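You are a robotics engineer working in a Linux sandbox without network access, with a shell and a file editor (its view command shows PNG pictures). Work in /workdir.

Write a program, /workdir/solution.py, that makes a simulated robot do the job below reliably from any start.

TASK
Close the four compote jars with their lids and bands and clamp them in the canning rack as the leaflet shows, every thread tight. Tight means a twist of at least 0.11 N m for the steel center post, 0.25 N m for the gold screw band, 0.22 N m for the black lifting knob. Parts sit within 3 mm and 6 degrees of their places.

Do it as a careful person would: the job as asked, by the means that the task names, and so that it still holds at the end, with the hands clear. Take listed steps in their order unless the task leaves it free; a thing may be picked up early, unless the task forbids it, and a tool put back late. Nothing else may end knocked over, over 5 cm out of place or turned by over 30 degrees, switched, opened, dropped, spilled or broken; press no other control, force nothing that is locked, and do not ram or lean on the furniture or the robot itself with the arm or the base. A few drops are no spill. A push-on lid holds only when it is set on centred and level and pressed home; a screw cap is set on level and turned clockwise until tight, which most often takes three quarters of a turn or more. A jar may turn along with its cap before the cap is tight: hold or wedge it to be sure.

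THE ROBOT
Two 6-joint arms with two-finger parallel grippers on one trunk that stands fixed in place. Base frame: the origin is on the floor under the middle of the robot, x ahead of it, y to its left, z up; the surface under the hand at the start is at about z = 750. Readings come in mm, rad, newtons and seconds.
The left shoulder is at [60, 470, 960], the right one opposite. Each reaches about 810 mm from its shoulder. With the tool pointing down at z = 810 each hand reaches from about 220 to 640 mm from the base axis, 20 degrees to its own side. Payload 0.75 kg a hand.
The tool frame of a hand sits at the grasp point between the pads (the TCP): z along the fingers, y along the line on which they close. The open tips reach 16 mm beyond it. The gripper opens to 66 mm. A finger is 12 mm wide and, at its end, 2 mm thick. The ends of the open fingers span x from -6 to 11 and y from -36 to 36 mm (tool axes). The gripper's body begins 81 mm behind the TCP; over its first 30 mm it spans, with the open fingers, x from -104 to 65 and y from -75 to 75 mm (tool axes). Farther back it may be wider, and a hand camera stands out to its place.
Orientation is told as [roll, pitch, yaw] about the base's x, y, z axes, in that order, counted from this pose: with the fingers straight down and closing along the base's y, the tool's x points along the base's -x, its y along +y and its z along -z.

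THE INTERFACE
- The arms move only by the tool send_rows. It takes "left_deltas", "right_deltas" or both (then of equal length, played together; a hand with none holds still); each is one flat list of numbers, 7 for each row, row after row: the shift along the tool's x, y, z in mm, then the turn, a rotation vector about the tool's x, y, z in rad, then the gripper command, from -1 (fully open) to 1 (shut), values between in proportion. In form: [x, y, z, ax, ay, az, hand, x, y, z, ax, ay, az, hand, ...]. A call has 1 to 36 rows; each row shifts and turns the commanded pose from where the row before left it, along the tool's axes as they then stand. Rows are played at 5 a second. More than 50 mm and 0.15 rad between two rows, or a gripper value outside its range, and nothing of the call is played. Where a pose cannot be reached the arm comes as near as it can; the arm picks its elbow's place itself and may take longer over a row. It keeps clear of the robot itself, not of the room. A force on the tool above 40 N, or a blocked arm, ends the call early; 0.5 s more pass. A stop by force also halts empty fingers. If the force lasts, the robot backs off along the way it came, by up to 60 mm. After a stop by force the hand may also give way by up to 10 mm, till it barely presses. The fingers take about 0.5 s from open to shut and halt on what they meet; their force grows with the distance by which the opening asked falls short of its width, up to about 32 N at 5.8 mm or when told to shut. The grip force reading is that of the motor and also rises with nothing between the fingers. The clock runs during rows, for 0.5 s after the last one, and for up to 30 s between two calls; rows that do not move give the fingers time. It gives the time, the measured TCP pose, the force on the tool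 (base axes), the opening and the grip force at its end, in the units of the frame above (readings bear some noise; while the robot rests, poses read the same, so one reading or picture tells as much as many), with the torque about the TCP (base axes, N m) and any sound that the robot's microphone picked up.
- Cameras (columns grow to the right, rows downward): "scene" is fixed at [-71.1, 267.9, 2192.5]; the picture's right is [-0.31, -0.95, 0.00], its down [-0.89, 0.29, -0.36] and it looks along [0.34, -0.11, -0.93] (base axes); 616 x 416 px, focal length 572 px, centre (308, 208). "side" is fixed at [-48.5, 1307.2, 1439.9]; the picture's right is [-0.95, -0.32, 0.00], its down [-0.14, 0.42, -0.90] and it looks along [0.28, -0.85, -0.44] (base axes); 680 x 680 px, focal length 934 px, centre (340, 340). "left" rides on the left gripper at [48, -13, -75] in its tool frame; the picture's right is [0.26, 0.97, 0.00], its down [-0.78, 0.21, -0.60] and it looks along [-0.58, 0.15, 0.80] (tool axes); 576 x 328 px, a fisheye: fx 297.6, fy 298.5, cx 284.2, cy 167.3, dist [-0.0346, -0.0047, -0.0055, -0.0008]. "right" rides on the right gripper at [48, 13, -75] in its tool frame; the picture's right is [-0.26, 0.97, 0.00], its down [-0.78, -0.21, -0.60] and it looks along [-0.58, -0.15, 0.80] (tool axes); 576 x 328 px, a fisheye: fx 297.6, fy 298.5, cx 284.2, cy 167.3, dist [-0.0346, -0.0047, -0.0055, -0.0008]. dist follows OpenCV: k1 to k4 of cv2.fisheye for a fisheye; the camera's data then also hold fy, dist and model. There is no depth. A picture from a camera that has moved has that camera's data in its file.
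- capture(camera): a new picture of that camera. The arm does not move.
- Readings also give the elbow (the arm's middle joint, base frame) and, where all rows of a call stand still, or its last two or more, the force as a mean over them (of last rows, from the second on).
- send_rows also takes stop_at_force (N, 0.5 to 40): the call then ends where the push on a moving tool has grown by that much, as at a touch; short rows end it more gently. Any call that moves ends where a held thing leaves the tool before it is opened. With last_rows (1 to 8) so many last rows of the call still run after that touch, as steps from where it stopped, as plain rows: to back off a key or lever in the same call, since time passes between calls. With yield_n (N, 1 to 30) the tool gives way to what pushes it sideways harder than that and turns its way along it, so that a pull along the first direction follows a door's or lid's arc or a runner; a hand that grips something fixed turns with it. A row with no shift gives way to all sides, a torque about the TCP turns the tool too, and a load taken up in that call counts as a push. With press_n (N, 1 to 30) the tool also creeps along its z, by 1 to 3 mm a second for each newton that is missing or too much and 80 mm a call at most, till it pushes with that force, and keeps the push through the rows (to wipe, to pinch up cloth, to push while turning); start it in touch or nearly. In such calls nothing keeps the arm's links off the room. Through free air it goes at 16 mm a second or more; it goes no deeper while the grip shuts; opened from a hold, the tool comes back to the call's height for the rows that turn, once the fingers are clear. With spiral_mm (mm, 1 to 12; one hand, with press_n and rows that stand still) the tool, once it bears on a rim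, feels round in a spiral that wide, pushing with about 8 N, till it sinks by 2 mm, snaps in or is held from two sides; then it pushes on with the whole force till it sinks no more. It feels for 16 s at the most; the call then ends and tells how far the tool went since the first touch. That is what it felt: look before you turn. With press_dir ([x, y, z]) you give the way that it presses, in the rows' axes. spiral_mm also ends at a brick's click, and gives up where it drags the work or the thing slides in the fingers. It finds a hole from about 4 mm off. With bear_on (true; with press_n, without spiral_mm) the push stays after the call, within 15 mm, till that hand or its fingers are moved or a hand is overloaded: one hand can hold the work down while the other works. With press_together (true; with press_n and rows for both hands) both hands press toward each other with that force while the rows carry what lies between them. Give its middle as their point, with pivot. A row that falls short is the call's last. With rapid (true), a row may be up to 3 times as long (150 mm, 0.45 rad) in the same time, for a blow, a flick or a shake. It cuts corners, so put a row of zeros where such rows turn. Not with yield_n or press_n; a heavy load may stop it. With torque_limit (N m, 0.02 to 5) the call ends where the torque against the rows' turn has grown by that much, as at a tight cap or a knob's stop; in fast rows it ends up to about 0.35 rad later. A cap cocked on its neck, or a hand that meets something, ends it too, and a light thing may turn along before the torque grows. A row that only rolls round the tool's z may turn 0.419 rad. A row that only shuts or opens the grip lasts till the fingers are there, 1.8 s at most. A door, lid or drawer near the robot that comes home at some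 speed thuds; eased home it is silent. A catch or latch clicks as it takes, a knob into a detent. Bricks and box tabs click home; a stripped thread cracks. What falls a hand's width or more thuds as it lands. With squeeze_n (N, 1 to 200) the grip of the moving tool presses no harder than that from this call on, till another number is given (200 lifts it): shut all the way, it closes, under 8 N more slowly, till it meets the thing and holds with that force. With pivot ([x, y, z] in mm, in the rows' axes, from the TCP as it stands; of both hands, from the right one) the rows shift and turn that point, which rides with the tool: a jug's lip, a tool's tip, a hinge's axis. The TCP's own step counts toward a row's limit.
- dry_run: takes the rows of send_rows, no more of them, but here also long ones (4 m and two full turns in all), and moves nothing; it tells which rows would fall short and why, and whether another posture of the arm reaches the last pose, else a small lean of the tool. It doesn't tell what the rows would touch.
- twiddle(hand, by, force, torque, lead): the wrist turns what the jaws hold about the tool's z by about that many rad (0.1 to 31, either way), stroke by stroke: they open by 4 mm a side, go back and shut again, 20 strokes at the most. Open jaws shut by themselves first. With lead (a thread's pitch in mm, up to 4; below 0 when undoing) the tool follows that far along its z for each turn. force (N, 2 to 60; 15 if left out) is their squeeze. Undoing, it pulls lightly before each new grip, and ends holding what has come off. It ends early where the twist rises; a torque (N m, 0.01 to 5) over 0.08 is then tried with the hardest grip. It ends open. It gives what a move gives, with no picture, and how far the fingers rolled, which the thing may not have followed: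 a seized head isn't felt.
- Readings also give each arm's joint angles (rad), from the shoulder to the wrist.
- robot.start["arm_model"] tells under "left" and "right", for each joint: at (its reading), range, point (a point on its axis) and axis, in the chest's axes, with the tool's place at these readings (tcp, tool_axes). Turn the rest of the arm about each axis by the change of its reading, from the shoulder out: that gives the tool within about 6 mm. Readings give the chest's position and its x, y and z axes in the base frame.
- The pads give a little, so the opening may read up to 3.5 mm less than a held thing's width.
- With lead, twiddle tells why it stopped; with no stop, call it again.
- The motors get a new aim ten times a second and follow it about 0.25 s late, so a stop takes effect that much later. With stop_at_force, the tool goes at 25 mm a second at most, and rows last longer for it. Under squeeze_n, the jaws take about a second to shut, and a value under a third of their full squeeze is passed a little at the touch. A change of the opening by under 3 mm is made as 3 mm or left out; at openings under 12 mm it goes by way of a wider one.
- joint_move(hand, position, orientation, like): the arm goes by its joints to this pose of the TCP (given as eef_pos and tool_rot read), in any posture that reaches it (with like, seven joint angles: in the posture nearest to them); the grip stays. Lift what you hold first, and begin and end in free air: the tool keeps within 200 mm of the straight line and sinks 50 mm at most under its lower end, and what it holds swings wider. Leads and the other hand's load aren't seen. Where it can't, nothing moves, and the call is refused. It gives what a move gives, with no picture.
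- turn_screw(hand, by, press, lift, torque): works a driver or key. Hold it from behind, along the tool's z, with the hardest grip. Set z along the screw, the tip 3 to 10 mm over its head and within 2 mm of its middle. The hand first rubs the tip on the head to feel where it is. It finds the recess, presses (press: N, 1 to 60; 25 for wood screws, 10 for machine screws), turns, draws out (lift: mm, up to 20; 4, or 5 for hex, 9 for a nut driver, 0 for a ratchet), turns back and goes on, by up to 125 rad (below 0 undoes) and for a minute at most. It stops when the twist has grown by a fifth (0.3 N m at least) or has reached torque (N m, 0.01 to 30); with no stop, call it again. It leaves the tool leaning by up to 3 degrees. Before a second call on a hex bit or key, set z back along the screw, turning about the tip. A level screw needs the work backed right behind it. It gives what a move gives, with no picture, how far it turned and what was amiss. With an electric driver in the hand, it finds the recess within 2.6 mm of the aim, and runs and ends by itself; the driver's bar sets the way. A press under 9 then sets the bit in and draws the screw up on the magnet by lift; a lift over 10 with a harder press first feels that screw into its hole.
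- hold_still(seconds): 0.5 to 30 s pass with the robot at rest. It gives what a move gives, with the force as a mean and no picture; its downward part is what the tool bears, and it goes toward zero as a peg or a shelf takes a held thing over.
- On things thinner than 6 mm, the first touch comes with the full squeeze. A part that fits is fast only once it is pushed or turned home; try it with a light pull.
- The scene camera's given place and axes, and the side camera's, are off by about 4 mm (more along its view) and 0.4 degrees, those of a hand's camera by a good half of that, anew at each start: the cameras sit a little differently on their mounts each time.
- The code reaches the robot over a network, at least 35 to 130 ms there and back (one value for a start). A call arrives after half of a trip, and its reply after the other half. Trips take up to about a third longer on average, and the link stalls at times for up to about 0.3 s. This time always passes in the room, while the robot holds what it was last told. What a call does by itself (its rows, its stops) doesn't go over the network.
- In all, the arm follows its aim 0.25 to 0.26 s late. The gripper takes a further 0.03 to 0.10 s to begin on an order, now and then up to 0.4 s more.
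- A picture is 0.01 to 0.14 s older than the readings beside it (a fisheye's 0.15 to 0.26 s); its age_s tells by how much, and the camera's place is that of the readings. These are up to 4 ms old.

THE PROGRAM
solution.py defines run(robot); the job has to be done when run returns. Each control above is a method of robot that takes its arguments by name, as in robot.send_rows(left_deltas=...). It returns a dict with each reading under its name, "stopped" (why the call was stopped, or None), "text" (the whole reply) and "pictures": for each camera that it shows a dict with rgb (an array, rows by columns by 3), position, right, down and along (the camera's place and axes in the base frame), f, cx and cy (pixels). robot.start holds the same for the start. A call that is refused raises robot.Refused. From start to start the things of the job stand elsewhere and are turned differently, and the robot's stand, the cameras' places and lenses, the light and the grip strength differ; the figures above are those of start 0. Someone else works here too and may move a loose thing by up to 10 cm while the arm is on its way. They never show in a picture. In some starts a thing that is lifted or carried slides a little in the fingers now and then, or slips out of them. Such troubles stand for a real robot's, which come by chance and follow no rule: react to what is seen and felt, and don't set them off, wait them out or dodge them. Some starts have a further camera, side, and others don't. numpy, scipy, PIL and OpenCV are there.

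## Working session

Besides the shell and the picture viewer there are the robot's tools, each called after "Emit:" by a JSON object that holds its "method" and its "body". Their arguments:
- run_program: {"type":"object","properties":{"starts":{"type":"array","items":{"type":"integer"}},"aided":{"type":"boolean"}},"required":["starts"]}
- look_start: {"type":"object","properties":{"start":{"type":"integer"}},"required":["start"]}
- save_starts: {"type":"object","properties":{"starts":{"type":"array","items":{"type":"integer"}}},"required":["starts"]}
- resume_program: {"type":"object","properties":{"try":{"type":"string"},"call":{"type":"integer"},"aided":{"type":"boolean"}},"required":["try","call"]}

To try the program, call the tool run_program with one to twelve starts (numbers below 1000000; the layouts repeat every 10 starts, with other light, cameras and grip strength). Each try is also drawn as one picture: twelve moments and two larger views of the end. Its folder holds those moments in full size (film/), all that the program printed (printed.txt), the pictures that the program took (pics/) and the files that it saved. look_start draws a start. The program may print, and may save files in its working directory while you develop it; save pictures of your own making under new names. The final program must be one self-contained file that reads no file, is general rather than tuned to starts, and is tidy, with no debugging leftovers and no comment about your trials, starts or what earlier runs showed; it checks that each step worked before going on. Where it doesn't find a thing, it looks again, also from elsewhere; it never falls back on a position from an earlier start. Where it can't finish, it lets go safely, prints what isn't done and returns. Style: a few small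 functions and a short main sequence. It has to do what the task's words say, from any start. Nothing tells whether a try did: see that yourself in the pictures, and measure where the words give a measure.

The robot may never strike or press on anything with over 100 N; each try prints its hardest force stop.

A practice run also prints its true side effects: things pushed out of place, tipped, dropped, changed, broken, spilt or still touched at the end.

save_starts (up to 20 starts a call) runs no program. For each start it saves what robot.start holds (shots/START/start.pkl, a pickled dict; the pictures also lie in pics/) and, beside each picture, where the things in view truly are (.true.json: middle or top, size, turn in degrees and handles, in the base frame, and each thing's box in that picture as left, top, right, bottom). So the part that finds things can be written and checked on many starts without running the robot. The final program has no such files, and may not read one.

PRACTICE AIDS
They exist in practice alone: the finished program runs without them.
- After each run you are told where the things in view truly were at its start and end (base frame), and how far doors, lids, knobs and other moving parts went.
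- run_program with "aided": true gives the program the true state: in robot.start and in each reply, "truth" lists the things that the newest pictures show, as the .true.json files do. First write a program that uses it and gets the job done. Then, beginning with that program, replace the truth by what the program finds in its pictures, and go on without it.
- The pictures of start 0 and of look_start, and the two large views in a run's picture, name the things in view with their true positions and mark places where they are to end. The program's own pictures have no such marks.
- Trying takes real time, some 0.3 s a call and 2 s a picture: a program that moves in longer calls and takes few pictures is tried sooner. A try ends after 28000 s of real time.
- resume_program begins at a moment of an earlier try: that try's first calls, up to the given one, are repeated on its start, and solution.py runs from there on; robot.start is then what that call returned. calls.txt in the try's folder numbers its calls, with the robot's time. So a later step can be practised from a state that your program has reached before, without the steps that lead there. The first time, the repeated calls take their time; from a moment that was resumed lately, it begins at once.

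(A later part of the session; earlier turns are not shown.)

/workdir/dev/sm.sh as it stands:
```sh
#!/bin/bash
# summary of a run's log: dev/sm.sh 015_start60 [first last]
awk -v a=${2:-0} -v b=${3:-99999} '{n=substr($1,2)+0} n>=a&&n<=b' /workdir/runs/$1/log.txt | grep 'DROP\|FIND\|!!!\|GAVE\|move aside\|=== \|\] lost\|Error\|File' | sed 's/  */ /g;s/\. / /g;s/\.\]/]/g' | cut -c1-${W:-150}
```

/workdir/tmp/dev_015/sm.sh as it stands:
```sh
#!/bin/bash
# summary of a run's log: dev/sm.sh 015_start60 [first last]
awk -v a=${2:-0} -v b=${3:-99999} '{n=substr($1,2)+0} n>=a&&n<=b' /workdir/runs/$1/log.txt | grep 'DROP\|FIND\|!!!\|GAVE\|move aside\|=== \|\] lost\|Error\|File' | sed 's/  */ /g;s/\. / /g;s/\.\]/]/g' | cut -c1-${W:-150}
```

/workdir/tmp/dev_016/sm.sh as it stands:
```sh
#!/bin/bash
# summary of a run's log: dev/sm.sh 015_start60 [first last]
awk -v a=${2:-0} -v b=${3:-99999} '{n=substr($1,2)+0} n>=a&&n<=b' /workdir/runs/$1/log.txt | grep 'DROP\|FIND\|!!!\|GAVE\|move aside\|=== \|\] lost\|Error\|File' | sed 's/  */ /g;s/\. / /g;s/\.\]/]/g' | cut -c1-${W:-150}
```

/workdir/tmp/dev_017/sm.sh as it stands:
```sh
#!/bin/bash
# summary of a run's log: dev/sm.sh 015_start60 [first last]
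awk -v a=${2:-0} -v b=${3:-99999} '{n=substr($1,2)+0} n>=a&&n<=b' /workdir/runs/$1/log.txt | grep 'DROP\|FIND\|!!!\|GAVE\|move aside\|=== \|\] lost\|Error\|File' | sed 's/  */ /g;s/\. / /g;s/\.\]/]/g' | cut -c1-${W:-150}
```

```bash
cd /workdir; sed -n 281,540p dev/job.py
```

```text
        pockets = np.array(around(POCKET)) @ self.rack.T[:2, :2].T
        return np.max([norm(xy + p - self.builder.shoulder[:2], axis=-1) for p in pockets], 0)

    def bring_rack(self):
        """Clear a lane and slide the rack along it, by its stud, till every pocket can be reached from straight above."""
        hand = self.builder
        while self.stretch(self.rack.centre[:2]) > 582:
            self.survey()
            here, xy = self.rack.centre[:2], self.spots(RACK, [])[0]
            xy = xy[self.stretch(xy) < 570]
            lanes = np.linspace(here, xy, 14)
            gaps = lambda centre, radius: norm(lanes - centre, axis=2) - RACK.radius - radius
            in_way = np.array([g.min(0) < np.minimum(g[0] - 2, 10) for g in (gaps(t.centre[:2], t.kind.radius) for t in self.loose)])
            best = np.argmin(in_way.sum(0) + 0.01*norm(xy - here, axis=1) + 99*(gaps(self.pin, 10.5).min(0) < 14))
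            log('lane', here, xy[best], [t.kind.name for t, b in zip(self.loose, in_way[:, best]) if b])
            if in_way[:, best].any():
                self.move_aside(*self.examine(self.loose[in_way[:, best].argmax()]), [(c, RACK.radius + 8) for c in lanes[:, best]])
                continue
            hand.grasp(self.rack, hand.grasps(self.rack, self.loose, LEANS)[0], self.loose)
            T, shift = hand.tool, np.r_[xy[best] - here, 0]
            hand.go(*[pose(shift*k) @ T for k in (0.35, 0.7, 1 + 8/norm(shift))], step=10, free=False)
            log('dragged', hand.tool[:3, 3] - T[:3, 3], shift, hand.force, hand.gap, hand.reply['stopped'])
            hand.check_hold()
            self.rack = Thing(RACK, level(hand.tool @ hand.held.T, BOARD))
            hand.release()
            self.calibrate([hand])

    def room(self, T, kind, seat):
        """How far the builder's open hand at T stays from all that is not under the seat."""
        axis = (self.rack.T @ seat)[:2, 3]
        return clearance(T, kind.opening, [t for t in self.around() if norm(t.centre[:2] - axis) > 15], BOARD)

    def stroke(self, kind, seat):
        """The widest span of roll angles over which the hand is clear while it holds a part on its seat."""
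        hand, angles = self.builder, np.arange(-2.65, 2.76, 0.05)
        q = hand.inverse(hand.within_reach(self.rack.T @ seat @ top_grip(kind)))
        blocked = np.flatnonzero([True] + [self.room(hand.forward([*q[:5], a]), kind, seat) < 3 for a in angles] + [True])
        k = np.diff(blocked).argmax()
        return angles[blocked[k]], angles[blocked[k + 1] - 2]

    def turned(self, kind, seat, grip):
        """The seat, turned as suits the part and leaves room for a hand with that grip; for a thread, to the start of a stroke."""
        hand, start = self.builder, STEPS[kind.name].twist and self.stroke(kind, seat)[0]

        def cost(S):
            T = hand.within_reach(self.rack.T @ S @ grip)
            if STEPS[kind.name].twist:
                return abs(hand.inverse(T)[5] - start - step/2)
            return 99*(not hand.allows(T)) - min(self.room(T, kind, seat), 7) + 0.3*norm(rotvec(T[:3, :3] @ DOWN))
        step = kind.period or np.pi/36
        return min((seat @ pose(R=rot_z(a)) for a in np.arange(0, 2*np.pi - 0.01, step)), key=cost)

    def over(self, seat, height):
        """The tool's pose with the held part that high over its seat."""
        return self.rack.T @ lift(seat, height) @ inv(self.builder.held.T)

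    def standing(self, seat):
        """Where the held part's foot is, counted from its seat."""
        return offset(inv(self.rack.T @ seat) @ self.builder.tool @ self.builder.held.T)*[1, 1, 1, 57.3, 57.3, 57.3]

    def lower(self, seat, step):
        """From just over its entry, lower the held part as far as it goes; True if that is home, or the start of its thread."""
        hand = self.builder
        hand.sink(self.standing(seat)[2] - step.entry + 2.5)
        log('  enter', self.standing(seat), hand.force)
        for _ in range(14):
            was = self.standing(seat)[2]
            if was > step.thread + 4:
                hand.step(self.over(seat, max(was - 6, step.thread)), hand.held.T[2, 3])
                log('  down', self.standing(seat), hand.force)
            if self.standing(seat)[2] > was - 1.5:
                hand.press(2)
                log('  press', self.standing(seat), hand.force)
            if self.standing(seat)[2] > was - 1:
                break
        hand.check_hold()
        return self.standing(seat)[2] < step.thread + min((step.entry - step.thread)/2 + 0.3, 4)

    def caught(self, seat, step):
        """Give the held part its first stroke and try its thread with a light pull; it stays put if the thread has caught."""
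        hand = self.builder
        if not step.twist or hand.held.kind.name == 'band':
            return True
        hand.twist(self.stroke(hand.held.kind, seat)[1], step.twist)
        was = hand.tool[2, 3]
        hand.step(lift(hand.tool, 8))
        log('  pull', hand.tool[2, 3] - was, self.standing(seat), hand.force)
        return hand.tool[2, 3] - was < 3

    def insert(self, seat, step):
        """Put the held part on its seat, or on the start of its thread; if it misses, try a little to each side."""
        hand, kind = self.builder, self.builder.held.kind
        hand.travel(self.over(seat, step.entry + 20), self.around())
        for k, side in enumerate([(0, 0)]*3 + around(1.0) + around(1.8, np.pi/4)):
            aside = pose([*side, 0]) @ seat
            for within, short in ((2, (4, 9)), (0.5 if kind.count == 1 else 0.7, (2, 5.5)))[k > 0:]:
                hand.weigh_up(hand.look())
                if hand.held.T[2, 2] > -0.985 or abs(hand.held.T[2, 3] - kind.tips - 16) > 7:
                    raise Trouble(f'the {kind.name} has slid in the fingers')
                self.track(hand)
                ok = hand.settle(self.over(aside, step.entry), hand.held.T[2, 3], within, short)
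                log('  lined up', k, ok, self.standing(aside))
                hand.check_hold()
            if self.lower(aside, step) and self.caught(seat, step):
                return
            hand.go(lift(hand.tool, step.entry + 10 - self.standing(seat)[2]), self.over(aside, step.entry + 10), step=8)
        raise Trouble(f'the {kind.name} does not go onto its seat')

    def sight(self, kind, seat):
        """Look at a part that should be on its seat, and at the rack under it; its pose in the rack, or None if it is not there."""
        view, sigma = self.builder.look(), [1.5, 1.5, 1, 0.01, 0.01, 0.08]
        self.track(self.builder, Thing(kind, self.rack.T @ seat))
        screens = [(t.kind.shape, t.T) for t in self.assembly()]
        fit = search([view], alone(kind), [self.rack.T @ seat], sigma, 0, screens)
        if fit.share < 0.8*kind.clear:
            guesses = [self.rack.T @ seat @ pose([0, 0, z], rot_z(a)) for a in np.arange(0, kind.period + 0.01, 0.15) for z in (-3, 0, 3)]
            other = search([view], alone(kind), guesses, sigma, 4, screens)
            fit = other if other.share > fit.share + 0.08 else fit
        log('  sighted', kind.name, offset(inv(self.rack.T @ seat) @ fit.T)*[1, 1, 1, 57, 57, 57], fit.share, fit.count)
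        show(view, alone(kind), fit, 'sight', screens)
        return inv(self.rack.T) @ fit.T if fit.share > 0.6*kind.clear else None

    def look_again(self, kind, seat):
        """Like sight, but from above and from one side after another."""
        hand = self.builder
        for spin in (0, 1.2, -1.2):
            hand.travel(hand.upright(apply(self.rack.T @ seat, [0, 0, kind.height + 45]), spin), self.around())
            found = self.sight(kind, seat)
            if found is not None:
                return found
        self.seat, self.lost = None, Thing(kind, self.rack.T @ seat)
        raise Trouble(f'the {kind.name} is not on its seat')

    def regrip(self, kind, roll):
        """Let go of a part that is on its thread, roll back and take it again, centred by sight."""
        hand = self.builder
        seat = pose([*self.seat[:2, 3], self.seat[2, 3] + self.standing(self.seat)[2]])
        hand.held = None
        hand.relax()
        hand.open(kind.opening)
        back = hand.q[5] - roll + 0.1
        hand.follow([hand.q - [0, 0, 0, 0, 0, back - (back % kind.period if kind.period else 0.1)]])
        facing = rot_z(yaw(inv(self.rack.T) @ hand.tool @ inv(top_grip(kind))))
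        found = self.sight(kind, pose(seat[:3, 3], facing))
        if found is None:
            raise Trouble(f'the {kind.name} is not seen between the fingers')
        W = self.rack.T @ pose(found[:3, 3], facing)
        hand.close_on(Thing(kind, W), W @ top_grip(kind))

    def screw(self):
        """Turn the part on the seat, stroke by stroke, till it is tight."""
        hand, kind, step = self.builder, self.fitting, STEPS[self.fitting.name]
        start, end = self.stroke(kind, self.seat)
        if not hand.held:
            found = self.look_again(kind, lift(self.seat, step.thread/2))
            part = Thing(kind, self.rack.T @ self.turned(kind, found, top_grip(kind)))
            hand.grasp(part, part.T @ top_grip(kind), self.around())
        for stroke in range(16):
            if hand.q[5] > end - 0.6:
                self.regrip(kind, start)
            hand.press(1)
            tight = hand.twist(end, step.twist)
            log('  stroke', stroke, tight, self.standing(self.seat), hand.gap, hand.reply['stopped'])
            hand.check_hold()
            if tight:
                return
        raise Trouble(f'the {kind.name} does not get tight')

    def accept(self):
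        """Let go of the part and see that it sits where it should."""
        hand, kind, step, seat, found = self.builder, self.fitting, STEPS[self.fitting.name], self.seat, None
        if hand.held:
            seat = pose(seat[:3, 3], rot_z(yaw(inv(self.rack.T) @ hand.tool @ hand.held.T)))
            hand.release()
            found = self.sight(kind, seat)
        if found is None or not sits(found, seat):
            found = self.look_again(kind, seat)
        if not sits(found, seat):
            if not step.twist:
                self.seat, self.lost = None, Thing(kind, self.rack.T @ found)
            raise Trouble(f'the {kind.name} does not sit right')
        self.fitted.append(Thing(kind, pose([*found[:2, 3]*(kind.count > 1), step.seat], rot_z(yaw(found)))))
        for part in self.stack(seat):
            part.T[:2, 3] = self.fitted[-1].T[:2, 3]
        self.phantoms, self.seat = [], None

    def missing(self):
        """The names of the parts that are still to be fitted, in order."""
        return [name for name in STEPS for _ in range(KINDS[name].count - sum(t.kind.name == name for t in self.fitted))]

    def fit(self):
        """Fetch the next part and fit it, or go on with the one that is on its seat already."""
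        while self.doubted and self.seat is None:
            lid = self.doubted.pop()
            self.fitted.remove(lid)
            self.fitting, self.seat = lid.kind, lid.T
            self.accept()
        hand = self.builder
        if self.seat is None:
            kind = self.fitting = KINDS[self.missing()[0]]
            log('=== fit', kind.name)
            step = STEPS[kind.name]
            if kind.name == 'plate':  # it will hide the rack, so the rack is sighted beforehand from the same posture
                hand.travel(self.rack.T @ pose([0, 0, step.seat + step.entry + kind.tips + 20], DOWN), self.around())
                hand.look()
                self.track(hand)
            seat = self.turned(kind, self.fetch(kind), inv(hand.held.T))
            self.insert(seat, step)
            self.seat = seat
        if STEPS[self.fitting.name].twist:
            self.screw()
        self.accept()

    def let_go(self):
        """Free both hands: a part that is on its seat stays there, any other is put on the board."""
        for hand in self.hands:
            if hand.held and hand.held.kind is not RACK and (self.seat is None or hand is not self.builder):
                try:
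                    hand.lost = self.put_away(hand)
                except Trouble as trouble:
                    print(trouble)
                if hand.held:
                    hand.lost = Thing(hand.held.kind, hand.tool @ hand.held.T)
            if hand.lost and hand.lost.kind is not RACK and self.seat is None:
                self.lost = hand.lost
                self.doubted = [t for t in self.fitted if t.kind.name == 'lid' and self.stack(t.T)[-1] is t]
            hand.lost = None
            if not hand.parked:
                hand.release()

    def put_away(self, hand):
        thing, things = Thing(hand.held.kind, hand.tool @ hand.held.T), self.around()
        xy, room = self.spots(thing.kind, things)
        cost = -np.minimum(room, 25) + 0.3*np.abs(norm(xy - hand.shoulder[:2], axis=1) - 470).clip(80)
        for place in xy[np.argsort(cost)[:200:4]]:
            W = self.put_pose(hand, thing, hand.tool, level(thing.T, 0)[:3, :3], place, things)
            if W is not None:
                return hand.set_down(W, things)

    def attempt(self, action):
        """Do a step of the job; where it goes wrong, let go, find what has gone astray and begin it anew."""
        for k in range(ATTEMPTS):
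            try:
                if self.lost:
                    self.retrieve()
                return action()
            except (Trouble, self.robot.Refused) as trouble:
                print(f'{trouble}: trying again')
                log('!!!', trouble)
                self.phantoms = self.phantoms if k % 3 < 2 else []
                self.let_go()
        raise Trouble('a step failed again and again')
```

```bash
cd /workdir; cat dev/vision.py dev/parts.py dev/survey.py
```

```text
from motion import *
from collections import namedtuple

def slopes(rgb):
    tone = cv2.GaussianBlur(np.sqrt(rgb + np.float32(8))*20, (0, 0), 0.8)
    return [cv2.Sobel(tone, cv2.CV_32F, *d, scale=1/8) for d in ((1, 0), (0, 1))]

def edge_maps(slope):
    """Edge strength, from 0 to 1, across each of eight directions."""
    xx, xy, yy = ((slope[i]*slope[j]).sum(2) for i, j in ((0, 0), (0, 1), (1, 1)))
    across = [np.sqrt(np.abs(np.cos(a)**2*xx + np.sin(2*a)*xy + np.sin(a)**2*yy)) for a in np.arange(8)*np.pi/8]
    return [cv2.GaussianBlur((np.maximum(e - across[k - 4], 0)/(e + 8)).astype(np.float32), (0, 0), 0.8) for k, e in enumerate(across)]

def colours(rgb):
    """Red over green, green over blue and brightness, all as logarithms."""
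    L = np.log(rgb + np.float32(12))
    return np.stack([L[..., 0] - L[..., 1], L[..., 1] - L[..., 2], L.mean(-1)], -1)

class View:
    def __init__(self, picture):
        self.rgb = picture['rgb']
        axes = np.array([picture['right'], picture['down'], picture['along']]).T
        self.T = pose(picture['position'], Rotation.from_matrix(axes).as_matrix())
        self.focal = np.array([picture['f'], picture.get('fy', picture['f'])])
        self.dist = picture.get('dist')
        self.centre = np.array([picture['cx'], picture['cy']]) - (0.5 if self.dist is None else 0)
        self.size = np.array(self.rgb.shape[1::-1])
        self.free = np.zeros(self.rgb.shape[:2], np.uint8)
        self.free[3:-3, 3:-3] = 1
        if self.dist is not None:
            v, u = np.indices(self.free.shape)
            self.free[np.hypot(u - self.centre[0], v - self.centre[1]) > 0.985*self.focal[0]] = 0
        self.slope = slopes(self.rgb)
        self.widened = {}

    def pixels(self, X):
        if self.dist is None:
            return X[..., :2]/X[..., 2:]*self.focal + self.centre
        r = np.hypot(X[..., 0], X[..., 1]) + 1e-9
        angle = np.minimum(np.arctan2(r, X[..., 2]), 1.5)
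        bent = angle*np.polyval([*self.dist[::-1], 1], angle**2)
        return X[..., :2]*(bent/r)[..., None]*self.focal + self.centre

    def rays(self, uv):
        d = (np.asarray(uv, float) - self.centre)/self.focal
        if self.dist is None:
            return unit(np.concatenate([d, np.ones_like(d[..., :1])], -1))
        bent = angle = norm(d, axis=-1, keepdims=True) + 1e-9
        for _ in range(8):
            angle = bent/np.polyval([*self.dist[::-1], 1], angle**2)
        return np.concatenate([d*np.sin(angle)/bent, np.cos(angle)], -1)

    def sample(self, image, uv, blend=cv2.INTER_LINEAR):
        flat = np.asarray(uv, np.float32).reshape(-1, 2)
        n = len(flat)
        flat = np.concatenate([flat, np.zeros((-n % 512 + 512, 2), np.float32)]).reshape(-1, 512, 2)
        out = cv2.remap(image, flat, None, blend)
        return out.reshape((-1,) + image.shape[2:])[:n].reshape(np.shape(uv)[:-1] + image.shape[2:])

    def sees(self, uv):
        return self.sample(self.free, uv, cv2.INTER_NEAREST) > 0

    def edges_within(self, slack):
        """For each direction, how much it speaks for an edge that one lies within slack pixels; with a margin of 200 pixels."""
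        if slack not in self.widened:
            box = np.ones((2*slack + 1,)*2, np.uint8)
            self.widened[slack] = [np.pad((cv2.dilate(m*self.free, box) - 0.16 - 0.035*slack)*self.free, 200) for m in edge_maps(self.slope)]
        return self.widened[slack]

    def cover(self, P):
        """Leave out the part of the picture that these points (base frame) span."""
        X = apply(inv(self.T), P)
        if X[:, 2].min() > 10:
            cv2.fillConvexPoly(self.free, cv2.convexHull(np.round(self.pixels(X)).astype(np.int32)), 0)

    def ignore(self, group, T):
        """Leave out the edges of a group that stands at T."""
        P, D = edges(group, inv(self.T) @ T)
        ends = [np.round(self.pixels(apply(inv(self.T) @ T, P + along*D))).astype(np.int32) for along in (-3, 3)]
        cv2.polylines(self.free, np.stack(ends, 1), False, 0, 4)

    def trace(self, X, D):
        """Pixels and picture normals of edge points X with directions D (camera frame)."""
        uv = self.pixels(X)
        return uv, unit(self.pixels(X + 0.05*D) - uv)[:, ::-1]*[1, -1]

    def match(self, uv, normal, span):
        """Offset along each normal to the likeliest edge, and that edge's strength."""
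        steps = np.arange(-span - 0.5, span + 0.51, 0.5)
        tangent = normal[:, ::-1]*[1, -1]
        at = uv[:, None, None] + normal[:, None, None]*steps[:, None, None] + tangent[:, None, None]*np.array([-1., 0, 1])[:, None]
        gx, gy = (self.sample(g, at).mean(2) for g in self.slope)
        power = norm(gx*normal[:, None, :1] + gy*normal[:, None, 1:], axis=2)
        cross = norm(gx*tangent[:, None, :1] + gy*tangent[:, None, 1:], axis=2)
        a, b, c = power[:, :-2], power[:, 1:-1], power[:, 2:]
        worth = ((b >= a) & (b > c) & (b > 2*cross[:, 1:-1]))*b/(b + 8)
        i = (worth*np.exp(-0.7*(steps[1:-1]/span)**2)).argmax(1)
        k = np.arange(len(uv))
        a, b, c = a[k, i], b[k, i], c[k, i]
        return steps[1:-1][i] + 0.25*np.clip((a - c)/np.minimum(a - 2*b + c, -1e-6), -1, 1), worth[k, i]

Solid = namedtuple('Solid', 'profile sides at turn notch', defaults=(0, (0, 0), 0, 0))
LOBE = [-0.13, 0.13, 0.29, 0.495]

def outline(solid, r):
    """Corners of a round, flat-sided or lobed solid's section, their neighbours and the normals of the sides between."""
    n = solid.sides or 6*int(np.clip(r/2.2, 2, 16))
    a, radius = (np.arange(n) + 0.5)*2*np.pi/n, r/np.cos(np.pi/n)
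    if solid.notch:
        a, radius = np.ravel(a[:, None] - np.pi/n + LOBE), r - np.tile([0, 0, 1, 1], n)*solid.notch
    A = np.c_[radius*np.cos(a + solid.turn), radius*np.sin(a + solid.turn), 0*a]
    B = np.roll(A, -1, 0)
    return A, B, unit(B - A)[:, [1, 0, 2]]*[1, -1, 0]

def solid_edges(solid, eye):
    """Points and directions of the rims, corners and outlines of a solid that face the eye."""
    r, z = np.array(solid.profile, float).T
    dr, dz, base = np.diff(r), np.diff(z), np.array([*solid.at, 0.0])
    P, D = [], []
    for k in range(len(r) - 1):
        if r[k] == 0:
            continue
        A, B, out = outline(solid, r[k])
        faces = lambda j: ((eye - base - A - [0, 0, z[k]])*(out*dz[j] - [0, 0, dr[j]])).sum(1) > 0
        if k:
            convex = dr[k - 1]*dz[k] - dz[k - 1]*dr[k] > 0
            keep, n = faces(k - 1) | faces(k) if convex else faces(k - 1) & faces(k), int(r[k]/2.2) if solid.sides == 6 else 1
            for t in (np.arange(n) + 0.5)/n:
                P.append((A + t*(B - A))[keep] + [0, 0, z[k]])
                D.append(unit(B - A)[keep])
        if dz[k] > 5:
            shown, before = faces(k), np.roll(faces(k), 1)
            corners = A[(shown | before) & (norm(A, axis=1) > r[k] - 0.1) if solid.sides else shown != before]
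            for h in np.arange(z[k] + 1.5, z[k + 1] - 1, 3):
                P.append(corners + [0, 0, h])
                D.append(0*corners + [0, 0, 1])
    return np.concatenate(P) + base, np.concatenate(D)

def hidden(shape, P, eye, margin=-0.5):
    """Which points P a shape hides from the eye (all in the shape's frame)."""
    out = np.zeros(len(P), bool)
    d = eye - P
    rise = np.where(np.abs(d[:, 2]) < 1e-6, 1e-6, d[:, 2])
    for solid in shape:
        for (r0, z0), (r1, z1) in zip(solid.profile, solid.profile[1:]):
            if z1 > z0:
                ends = np.sort([(z0 - min(margin, 0)/5 - P[:, 2])/rise, (z1 + min(margin, 0)/5 - P[:, 2])/rise], axis=0).clip(0, 1)
                flat = P[:, :2] - solid.at
                t = np.clip(-(flat*d[:, :2]).sum(1)/((d[:, :2]**2).sum(1) + 1e-9), *ends)
                near = flat + t[:, None]*d[:, :2]
                if solid.sides == 6:
                    a = solid.turn + np.arange(3)*np.pi/3
                    size = np.abs(near @ [np.cos(a), np.sin(a)]).max(1)
                else:
                    size = norm(near, axis=1)
                out |= (ends[1] > ends[0]) & (size < min(r0, r1) + margin - (solid.notch if margin < 0 else 0))
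    return out

def edges(group, T, screens=()):
    """Visible edges of a group of (shape, pose) that stands at T in the camera's frame; screens hide them."""
    eye = inv(T)[:3, 3]
    P, D = [], []
    for shape, S in group:
        for solid in shape:
            p, d = solid_edges(solid, apply(inv(S), eye))
            P.append(apply(S, p))
            D.append(d @ S[:3, :3].T)
    P, D = np.concatenate(P), np.concatenate(D)
    keep = np.ones(len(P), bool)
    for shape, S, margin in [(*g, -0.5) for g in group] + [(shape, inv(T) @ S, 2.0) for shape, S in screens]:
        keep &= ~hidden(shape, apply(inv(S), P), apply(inv(S), eye), margin)
    return P[keep], D[keep]

Fit = namedtuple('Fit', 'T share count total spread')

def refine(views, model, W, sigma, spans=(6, 5, 4, 3, 3, 2, 2, 1.5)):
    """Move pose W till the edges of model(view, W) lie on those of the pictures, which may be shifted a little against each other."""
    prior, shifts = W, np.zeros((len(views), 2))
    stiff = 1/np.r_[sigma, [2 if len(views) > 1 else 1e-3]*shifts.size]**2
    for span in spans:
        rows = []
        for view, shift, slot in zip(views, shifts, np.eye(len(views))):
            T, (P, D) = inv(view.T) @ W, model(view, W)
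            uv, normal = view.trace(apply(T, P), D @ T[:3, :3].T)
            keep = view.sees(uv + shift)
            P, uv, normal = P[keep], uv[keep], normal[keep]
            G = np.stack([((view.pixels(apply(T, P) + 0.01*axis) - uv)*normal).sum(1)*100 for axis in T[:3, :3].T], 1)
            rows.append((np.c_[G, np.cross(P, G), np.kron(slot, normal)], *view.match(uv + shift, normal, span)))
        J, miss, worth = map(np.concatenate, zip(*rows))
        if len(J) < 8:
            return Fit(W, 0.0, 0, 0, np.asarray(sigma, float))
        step = np.zeros(len(stiff))
        for _ in range(4):
            left = miss - J @ step
            weight = worth/(1 + (left/(0.3*span))**2)**2*2
            H = J.T @ (J*weight[:, None]) + np.diag(stiff)
            step = np.linalg.solve(H, J.T @ (weight*miss) - stiff*np.r_[offset(inv(prior) @ W), shifts.ravel()])
        W, shifts = W @ nudge(step[:6]), shifts + step[6:].reshape(-1, 2)
    good = (np.abs(left) < 0.7) & (worth > 0.2)
    return Fit(W, good.mean(), int(good.sum()), len(good), np.sqrt(np.diag(inv(H)))[:6])

def slide(views, model, W, reach, slack):
    """Shift pose W level, by up to reach, to where the model's edges lie within slack pixels of most edges; gives a score and the pose."""
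    line = np.linspace(-reach, reach, 2*int(min(reach/(0.3 + 0.3*slack), 45)) + 1)
    shifts = np.stack(np.meshgrid(line, line, [0.0]), -1).reshape(-1, 3)
    score, stride = np.zeros(len(shifts)), 1 + slack//2
    for view in views:
        T, (P, D) = inv(view.T) @ W, model(view, W)
        uv, normal = view.trace(apply(T, P), D @ T[:3, :3].T)
        keep = ((uv > -80) & (uv < view.size + 80)).all(1)
        if keep.any():
            middle = apply(T, P[keep].mean(0))
            moves = view.pixels(middle + shifts @ view.T[:3, :3]) - view.pixels(middle)
            n, maps = min(int(np.abs(moves).max()) + 2, 118), view.edges_within(slack)
            bins = np.round(np.arctan2(normal[keep, 1], normal[keep, 0])*8/np.pi).astype(int) % 8
            total = sum(maps[b][v - n:v + n + 1:stride, u - n:u + n + 1:stride] for (u, v), b in zip(np.round(uv[keep] + 200).astype(int), bins))
            score += view.sample(total, (moves + n)/stride)
    return score.max(), pose(shifts[score.argmax()]) @ W

def search(views, group, guesses, sigma, reach=0, screens=(), par=0.45):
    """Fit a group to the pictures from guesses at its pose, trying places within reach of each and, if it may be turned far, poses in between."""
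    model = lambda view, W: edges(group, inv(view.T) @ W, [(shape, inv(view.T) @ S) for shape, S in screens])
    best = lambda starts, n: [W for _, W in sorted(starts, key=lambda start: -start[0])[:n]]
    if reach and max(sigma[3:5]) > 0.05:
        middle, dice = pose([0, 0, np.mean(group[0][0][0].profile, 0)[1]]), np.random.default_rng(0)
        starts = [slide(views, model, W, reach, 3) for W in guesses]
        for n, scale, slack in ((20, 0.5, 3), (14, 0.3, 2), (10, 0.15, 1)):
            starts = [max((slide(views, model, W @ middle @ nudge(dice.normal(0, sigma)*scale*(k > 0)) @ inv(middle), 6, slack) for k in range(9)),
                          key=lambda start: start[0]) for W in best(starts, n)]
        guesses = best(starts, 6)
    elif reach:
        guesses = best([slide(views, model, W, reach, int(len(views) > 1)) for W in guesses], 4)
    return max((refine(views, model, W, sigma) for W in guesses), key=lambda fit: fit.count - par*fit.total)
from vision import *

def finger_edges(gap):
    ends = [((-1.43, 0, 16.2), (-19.04, 4.63, -35), 22), ((0.5, 0.04, 16.2), (6.2, 0.04, 16.2), 6),
            ((8.34, 1.69, 16.2), (14.07, 11.27, -10), 16)]
    P = np.concatenate([np.linspace(a, b, n + 1)[1:] for a, b, n in ends]) + [0, gap/2, 0]
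    D = np.concatenate([np.tile(unit(np.subtract(b, a)), (n, 1)) for a, b, n in ends])
    return np.r_[P, P*[1, -1, 1]], np.r_[D, D*[1, -1, 1]]

FINGER = np.array([(-1.5, 0, 16.2), (8.4, 0, 16.2), (8.4, 1.8, 16.2), (17, 16, -21), (24, 26, -36), (24, 26, -60),
                   (-27.6, 30, -60), (-27.6, 6.9, -60)])

def mask_fingers(view, mount, gap):
    for side in (1, -1):
        P = (FINGER + [0, gap/2, 0])*[1, side, 1]
        outline = view.pixels(apply(inv(mount), np.linspace(P, np.roll(P, -1, 0), 9, axis=1).reshape(-1, 3)))
        cv2.fillPoly(view.free, [np.round(outline).astype(np.int32)], 0)
    view.free = cv2.erode(view.free, np.ones((7, 7), np.uint8))

def camera_mount(view, given, gap):
    """The hand camera's pose on the tool, corrected by where it sees the fingers."""
    model, view.T = lambda view, T: finger_edges(gap), np.eye(4)
    T = max((slide([view], model, pose([0, 0, dz]) @ inv(given), 6, 0) for dz in range(-4, 5, 2)), key=lambda start: start[0])[1]
    return inv(refine([view], model, T, [2.2]*3 + [0.004]*3, (6, 4, 3, 2, 1.5)).T)

TABLE, BOARD = 750.0, 762.0
DECK, POCKET = 18.3, 53.2

def around(radius, turn=0.0):
    return [(radius*np.cos(a), radius*np.sin(a)) for a in turn + np.arange(4)*np.pi/2]

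def underside(radius, z):
    """A ring that shows only from below."""
    return Solid([(0, z), (radius, z), (radius + 0.1, z - 0.001)])

# Of each kind of part: how many there are, radii and tops of cylinders that enclose it, its width in the fingers, how wide they
# open for it and how far down they reach, the turn after which it looks the same, the share of its edges that show, and its shape.
Kind = namedtuple('Kind', 'name count bulk width opening tips period clear shape')
Kind.radius, Kind.height = property(lambda kind: kind.bulk[0][0]), property(lambda kind: kind.bulk[-1][1])
KINDS = {kind.name: kind for kind in (
    Kind('rack', 1, [(85, DECK), (3, DECK + 9)], 6, 26, DECK + 3, np.pi/2, 0.7,
         [Solid([(85, 1), (85, DECK), (0, DECK)]), Solid([(2.9, DECK), (2.9, DECK + 9), (0, DECK + 9)])]
         + [Solid([(29, DECK), (27.3, DECK), (27.3, DECK - 2)], 6, at, k*np.pi/2) for k, at in enumerate(around(POCKET))]),
    Kind('plate', 1, [(78, 3), (13, 15)], 26, 44, 5.5, np.pi/2, 0.75,
         [Solid([(78, 0), (78, 3), (0, 3)]), Solid([(0, 3), (13, 3), (13, 15), (3.1, 15), (3.1, 10)])]
         + [Solid([(12, 3), (10.75, 3), (10.75, 0)], 0, at) for at in around(53.3, np.pi/4)]),
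    Kind('band', 4, [(27, 20.3)], 54, 66, 6, 0, 0.82, [Solid([(23.8, 5), (23.8, 0), (27, 0), (27, 20.3), (16.7, 20.3), (16.7, 18)])]),
    Kind('lid', 4, [(22, 14)], 44, 60, 6.5, 0, 0.78,
         [Solid([(22.1, 7.9), (22.15, 8.4), (22.15, 13.2), (0, 14.2)]), underside(22.15, 6), underside(17.6, 2)]),
    Kind('collar', 1, [(11, 12.5)], 22, 40, 3, 0, 0.75, [Solid([(0, 0.2), (11, 0.2), (11, 12.4), (3.45, 12.4), (3.45, 5)])]),
    Kind('knob', 1, [(17, 25)], 34, 52, 9, np.pi/4, 0.55,
         [Solid([(0, 10.3), (17, 10.3), (17, 21.7), (14.3, 25), (0, 25)], 8, (0, 0), np.pi/8, 1.9), Solid([(3.5, 4), (3.5, 0), (11, 0), (11, 10.3)])]),
    Kind('jar', 4, [(29, 50), (22, 62)], 50, 66, 29, np.pi/3, 0.6,
         [Solid([(0, 5), (25, 5), (25, 45.6), (0, 52)], 6), Solid([(17.7, 46), (17.7, 55), (0, 55)])]),
    Kind('post', 1, [(10.5, 60), (3, 96)], 18, 38, 34, np.pi/3, 0.55,
         [Solid([(0, 1), (9, 1), (9, 59.4), (0, 60.5)], 6), Solid([(3, 60), (3, 95.5), (0, 96.3)])]))}

def hull(kind):
    """Points all over a part's surface."""
    rings = [outline(solid, r)[0] + [*solid.at, z] for solid in kind.shape for r, z in solid.profile if r]
    return np.concatenate(rings + [[[0, 0, 0]], np.c_[around(kind.bulk[-1][0]), [kind.height]*4]])

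HULLS = {name: hull(kind) for name, kind in KINDS.items()}

def resting(kind, R, place):
    """Pose of a part that is turned by R and rests with its middle over a place."""
    return pose([*(place[:2] - R[:2, 2]*kind.height/2), place[2] - (HULLS[kind.name] @ R[2]).min()], R)

class Thing:
    """A part and the pose of its foot; if that is only a guess, how likely it is and the places on which it may rest."""

    def __init__(self, kind, T, score=1.0, places=None):
        self.kind, self.T, self.score = kind, T, score
        self.places = places or [np.r_[self.centre[:2], z] for z in (TABLE, BOARD)]

    @property
    def centre(self):
        return apply(self.T, [0, 0, self.kind.height/2])

    @property
    def tilt(self):
        return np.arccos(np.clip(self.T[2, 2], -1, 1))

    @property
    def points(self):
        return apply(self.T, HULLS[self.kind.name])

    @property
    def top(self):
        return self.points[:, 2].max()

    @property
    def radius(self):
        return norm((self.points - self.centre)[:, :2], axis=1).max()

    def apart(self, P):
        """How far the points stay from it and, if it stands upright, from what is under it."""
        X = apply(inv(self.T), P)
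        r, under = norm(X[:, :2], axis=1), -X[:, 2] - 999*(self.tilt < 0.12)
        return min(np.max([r - radius, X[:, 2] - top, under], 0).min() for radius, top in self.kind.bulk)
from parts import *

class Plan:
    """The scene camera's picture, laid flat just above the board, and where each kind of thing may lie in it."""
    CELL, HEIGHT = 2.0, 775.0

    def __init__(self, view, shift):
        self.eye, self.shift = view.T[:3, 3], shift
        self.xy = np.stack(np.meshgrid(np.arange(150, 820, self.CELL), np.arange(-760, 800, self.CELL), indexing='ij'), -1)
        uv = view.pixels(apply(inv(view.T), np.dstack([self.xy, np.full(self.xy.shape[:2], self.HEIGHT)])))
        rgb = view.sample(view.rgb, uv)
        self.edge_maps, self.colour = edge_maps(slopes(rgb)), colours(rgb)
        middle = self.colour[(np.abs(self.xy - [470, 50]) < [130, 300]).all(2)]
        self.red, self.yellow, self.bright = np.moveaxis(self.colour - np.median(middle[middle[:, 0] > np.percentile(middle[:, 0], 40)], 0), 2, 0)
        self.brown = (np.abs(self.red) < 0.075) & (np.abs(self.yellow) < 0.07)
        _, labels, stats, _ = cv2.connectedComponentsWithStats(cv2.morphologyEx(np.uint8(self.brown), cv2.MORPH_OPEN, np.ones((7, 7))))
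        board = self.xy[labels == 1 + stats[1:, cv2.CC_STAT_AREA].argmax()]
        self.board = cv2.boxPoints(cv2.minAreaRect(np.float32(self.at_height(board, BOARD))))

    def at_height(self, xy, z):
        return self.eye[:2] + (xy - self.eye[:2])*(z - self.eye[2])/(self.HEIGHT - self.eye[2])

    def kernel(self, radius):
        n = int(radius/self.CELL) + 3
        v, u = np.mgrid[-n:n + 1, -n:n + 1]*self.CELL
        return np.hypot(u, v), np.round(np.arctan2(v, u)*8/np.pi) % 8

    def ring(self, image, inner, outer):
        """Mean of the image between two radii about each place."""
        r, _ = self.kernel(outer)
        k = np.float32((r >= inner) & (r <= outer))
        return cv2.filter2D(np.float32(image), -1, k/k.sum())

    def rim(self, radius):
        """How well a circle about each place follows edges."""
        r, bins = self.kernel(radius)
        k = np.float32(np.maximum(1 - np.abs(r - radius)/self.CELL, 0))
        return sum(cv2.filter2D(m, -1, k*(bins == b)) for b, m in enumerate(self.edge_maps))/k.sum()

    def likelihood(self, name):
        ramp = lambda image, a, b: np.clip((image - a)/(b - a), 0, 1)
        grey = ramp(self.red, -0.08, -0.14)
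        if name in ('rack', 'plate'):
            radius = 85 if name == 'rack' else 78
            return self.rim(radius)*self.ring(grey, 0, radius - 4)
        if name == 'lid':
            return self.rim(21)*self.ring(ramp(self.red, -0.22, -0.28), 0, 17)
        if name == 'band':
            hollow = ramp(self.ring(self.bright, 18, 24) - self.ring(self.bright, 0, 10), -0.1, 0.2)
            return (self.rim(26) + self.rim(16.5))/2*hollow*ramp(self.ring(self.yellow, 18, 26), -0.1, 0.05)
        if name == 'jar':
            filled = np.max([ramp(self.yellow, 0.05, 0.15), ramp(self.red - self.yellow, 0, 0.1)*(self.yellow < -0.1),
                             ramp(self.bright, 0.15, 0.35)], 0)
            return self.rim(27)*self.ring(~self.brown, 0, 26)**2*ramp(self.ring(filled, 0, 24), -0.1, 0.5)
        if name == 'knob':
            return self.rim(16)*self.ring(grey*ramp(self.bright, 0.05, -0.2), 0, 13)
        if name == 'collar':
            return self.ring(ramp(self.red, 0.1, 0.35)*ramp(self.yellow, -0.22, -0.12), 0, 11)*(1 - self.ring(self.red > 0.15, 17, 23))*0.6
        return self.ring(grey, 0, 9)*self.ring(self.brown, 22, 30)**2*0.6

    def find(self, name, count, taken):
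        """The likeliest things of a kind, best first, away from those that are taken."""
        kind = KINDS[name]
        xy = self.at_height(self.xy, BOARD + kind.height*0.7)
        score = self.likelihood(name)*((xy > self.board.min(0) - [45, 110]) & (xy < self.board.max(0) + [65, 110])).all(2)
        found, new = [], taken
        for _ in range(count):
            for thing in new:
                for z in (BOARD, thing.top):
                    seen = self.eye[:2] + (thing.centre[:2] - self.shift - self.eye[:2])*(self.HEIGHT - self.eye[2])/(z - self.eye[2])
                    cell = np.round((seen - self.xy[0, 0])/self.CELL).astype(int)
                    cv2.circle(score, cell[::-1].tolist(), int((thing.kind.radius + 0.5*kind.radius)/self.CELL), 0, -1)
            best = np.unravel_index(score.argmax(), score.shape)
            new = [Thing(kind, pose([*(xy[best] + self.shift), BOARD]), score[best])]
            found += new
        return found

    def changes(self, before, lost, floors):
        """Guesses at a lost thing where the picture differs from an earlier one, the likeliest first; floors gives heights to rest on."""
        kind, change = lost.kind, cv2.GaussianBlur(self.colour - before.colour, (0, 0), 1.2)
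        change = norm(change - np.median(change, (0, 1)), axis=2)
        score = self.ring(np.clip(change/0.15 - 0.5, 0, 1)*(1 - 0.7*self.brown), 0, min(kind.radius, 40))
        score *= np.exp(-norm(self.at_height(self.xy, BOARD + 30) - lost.centre[:2], axis=2)/250)
        found = []
        for _ in range(4):
            best = np.unravel_index(score.argmax(), score.shape)
            seen = lambda z: self.at_height(self.xy[best], z + min(kind.height/2, kind.radius)) + self.shift
            places = [np.r_[seen(z), z] for z in floors(seen(BOARD + 30))]
            found.append(Thing(kind, pose(places[len(places)//2]), score[best], places))
            cv2.circle(score, (int(best[1]), int(best[0])), int((kind.radius + 25)/self.CELL), 0, -1)
        return found
```

```bash
cd /workdir; cat solution.py; cat runs/018_start78/log.txt | head -40; tail -20 runs/018_start78/calls.txt | cut -c1-200; cat dev/rec.py dev/dbg.py dev/state.py dev/harness.py
```

```text
import sys; sys.path.insert(0,'/workdir/dev')
from job import *; from rec import *; import dbg, traceback, state, time
def run(robot):
    robot=dbg.robot=Rec(robot)
    job=state.restore(robot,'017_start78',431);h=job.hands[1];k=KINDS['lid']
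    h.note(robot.hold_still(seconds=1));h.aim=None;B=h.tool;A=h.within_reach(h.upright([575.3,-97.5,836]))
    def see(tag):
        v=h.look();fit=search([v],alone(k),[pose([585,-89,760])],[4,4,3,.04,.04,.1],30)
        print(tag,h.read.round(3),fit.T[:3,3].round(1),round(fit.share,2))
    see('B still')
    for n in range(3):
        for name,T in (('A',A),('B',lift(B,10))):
            h.go(T);see(name+' now');h.note(robot.hold_still(seconds=1));see(name+' later')
453 868.4 s send_rows
454 868.5 s capture
455 870.2 s hold_still
456 870.3 s capture
457 871.7 s send_rows
458 871.8 s capture
459 873.5 s hold_still
460 873.6 s capture
461 875.0 s send_rows
462 875.1 s capture
463 876.8 s hold_still
464 877.0 s capture
465 878.3 s send_rows
466 878.4 s capture
467 880.1 s hold_still
468 880.3 s capture
469 881.6 s send_rows
470 881.7 s capture
471 883.5 s hold_still
472 883.6 s capture
"""records every call of the robot for offline study"""
import pickle,time,sys,builtins
import numpy as np
np.set_printoptions(precision=2,suppress=True,linewidth=200)
class Rec:
    def __init__(s,robot):
        s._r=robot; s.start=robot.start; s.Refused=robot.Refused; s.calls=[]; s.n=0; s.f=open('log.txt','w'); s.extra={}; s.t0=time.time()
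        s.pk=open('calls.pkl','wb'); pickle.dump(('start',{},robot.start,None),s.pk)
    def __getattr__(s,name):
        def f(**k):
            t=time.time()
            o=getattr(s._r,name)(**k); s.n+=1; s.last=o
            pickle.dump((name,k,o,dict(s.extra)),s.pk); s.pk.flush()
            return o
        return f
    def log(s,*a):
        print(f'[{s.n}]',*a,*([f't={time.time()-s.t0:.0f}'] if str(a[0]).startswith('===') else []),file=s.f,flush=True)
def load(run):
    run=run+("*" if "start" not in run else "")
    import glob
    f=open(glob.glob(f'/workdir/runs/{run}/calls.pkl')[0],'rb');out=[]
    while True:
        try: out.append(pickle.load(f))
        except EOFError: return out
def notes(o):
    return [l for l in o['text'].split('\n') if not l.startswith(('left','right','chest','time_s','stops so'))] or ''
"""development-only logging"""
import numpy as np, cv2, os
robot=None; count=[0]
def fmt(x):
    if isinstance(x,(float,np.floating)): return f'{x:.2f}'
    if isinstance(x,np.ndarray): return '['+' '.join(f'{v:.1f}' if abs(v)>=9.95 else f'{v:.2f}' for v in x.ravel())+']'
    return str(x)
def log(*a):
    if robot is not None: robot.log(*map(fmt,a))
def show(view,group,fit,tag,screens=()):
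    if robot is None: return
    from vision import edges,inv,apply
    T=inv(view.T)@fit.T;P,D=edges(group,T,[(s,inv(view.T)@S) for s,S in screens]);uv=view.pixels(apply(T,P))
    im=cv2.resize((255*(view.rgb/255.)**.8).astype(np.uint8),None,fx=2,fy=2,interpolation=cv2.INTER_CUBIC)
    for q in uv[view.sees(uv)]: cv2.circle(im,tuple(np.round(q*2+.5).astype(int).tolist()),1,(0,255,0),-1)
    im=im[::-1,::-1,::-1].copy();cv2.putText(im,f'{robot.n} {tag} {fit.share:.2f}',(300,24),0,.9,(255,255,0),2)
    os.makedirs('fits',exist_ok=True);cv2.imwrite(f'fits/{robot.n:04d}_{tag}.jpg',im,[cv2.IMWRITE_JPEG_QUALITY,85])
"""dev only: checkpoints of the job's state, for resume_program"""
import pickle,os,glob
def save(job,robot,tag):
    keep=[(o,o.robot,getattr(o,'view',None)) for o in [job]+job.hands]
    for o,_,_ in keep: o.robot=None; o.view=None
    os.makedirs('state',exist_ok=True); pickle.dump(job,open(f'state/{robot.n:04d}_{tag}.pkl','wb'))
    for o,r,v in keep: o.robot=r; o.view=v
def load_state(path):
    from parts import KINDS
    class K:
        def __new__(cls,*a): return KINDS[a[0]]
    class U(pickle.Unpickler):
        def find_class(s,m,n): return K if n=='Kind' else super().find_class(m,n)
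    return U(open(path,'rb')).load()
def restore(robot,run,n):
    job=load_state(glob.glob(f'/workdir/runs/{run}/state/{n:04d}_*.pkl')[0])
    for o in [job]+job.hands: o.robot=robot
    robot.n=n
    for k,x in dict(seat=None,lost=None,fitting=None,sightings=[],doubted=[]).items():
        if not hasattr(job,k): setattr(job,k,x)
    for h in job.hands:
        for k,x in dict(lost=None,width=0).items():
            if not hasattr(h,k): setattr(h,k,x)
    return job
"""dev only: drops parts on purpose to practise the recovery; logs the truth beside each find"""
import numpy as np, job as J, hand as H, dbg
from dbg import log
from views import kindof
def truths(reply,name): return [v for v in (reply.get('truth') or []) if kindof(v['name'])==name]
def watch(robot):
    f0=J.find; look0=H.Hand.look; last={}
    def look(self):
        r=self.robot; view=look0(self); last['o']=r.last; return view
    def find(view,thing,things,reach):
        t=f0(view,thing,things,reach); c=(t or thing).centre
        tr=sorted(truths(last['o'],thing.kind.name),key=lambda v:np.linalg.norm(np.array(v['centre'])-c))
        if tr: log('  FIND',thing.kind.name,None if t is None else f'{t.centre.round()} t{np.degrees(t.tilt):.0f}','TRUE',tr[0]['centre'],'t',tr[0]['tilt'],'' if t is not None and np.linalg.norm(np.array(tr[0]['centre'])-c)<13 and abs(np.degrees(t.tilt)-tr[0]['tilt'])<10 else 'WRONG')
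        return t
    J.find=find;H.Hand.look=look
class Dropper:
    def __init__(s,robot,rng):
        s.rng=rng; s.armed=None; tr0=H.Hand.trace
        def trace(self,poses,**o):
            if s.armed is None or not self.held or self.held.kind.name!=s.armed[0] or len(poses)<4: return tr0(self,poses,**o)
            k=max(int(round(s.armed[1]*len(poses))),3); s.armed=None
            tr0(self,poses[:k],rest=0); log('DROP',self.held.kind.name,k,len(poses),(self.tool@self.held.T)[:3,3])
            self.open(min(self.gap+12,66)); self.shut(); self.reply['text']+=' left the tool'; self.aim=None
            return False
        H.Hand.trace=trace
    def arm(s,name): s.armed=(name,min(s.rng.uniform(0.35,1.1),1))
def practise(robot,job,kinds,chance=1.0,seed=0):
    """drop each part of these kinds once; parts that are given up are skipped"""
    import state
    watch(robot);rng=np.random.default_rng(int(robot.start['pictures']['scene']['rgb'].sum())+seed if 'scene' in robot.start['pictures'] else seed);d=Dropper(robot,rng)
    skipped=[];m0=J.Job.missing;s0=J.Job.seats
    def missing(self):
        m=m0(self)
        for s in skipped:
            if s in m: m.remove(s)
        return m
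    def seats(self,thing,view):
        need={'lid':'jar','band':'lid'}.get(thing.kind.name)
        return [s for s in s0(self,thing,view) if not need or any(t.kind.name==need for t in self.stack(s))]
    J.Job.missing=missing;J.Job.seats=seats
    while job.missing():
        name=job.missing()[0];state.save(job,robot,name)
        if name in kinds and rng.random()<chance: d.arm(name)
        try: job.attempt(job.fit)
        except J.Trouble as t:
            log('GAVE UP',t);print('gave up',name);job.lost=job.seat=None
            skipped+={'post':['post','plate','collar','knob'],'jar':['jar','lid','band'],'lid':['lid','band'],'plate':['plate','collar','knob'],'collar':['collar','knob']}.get(name,[name])
        d.armed=None
```

```bash
cd /workdir; cat dev/sm2.sh
```

```text
#!/bin/bash
W=115 dev/sm.sh $1 $2 $3| grep -v '=== fit\|slipped out\|] lost' | awk '!/FIND/ || /WRONG/' | sed 's/ WRONG//;s/tool .*//;s/move aside/mv/;s/\.[0-9]\+//g;s/ to \[[^]]*\]//' | grep -v 'tilt 0 new 0' | awk '{k=$0; sub(/^\[[0-9]*\] /,"",k); if (k!=last) print; last=k}'
```

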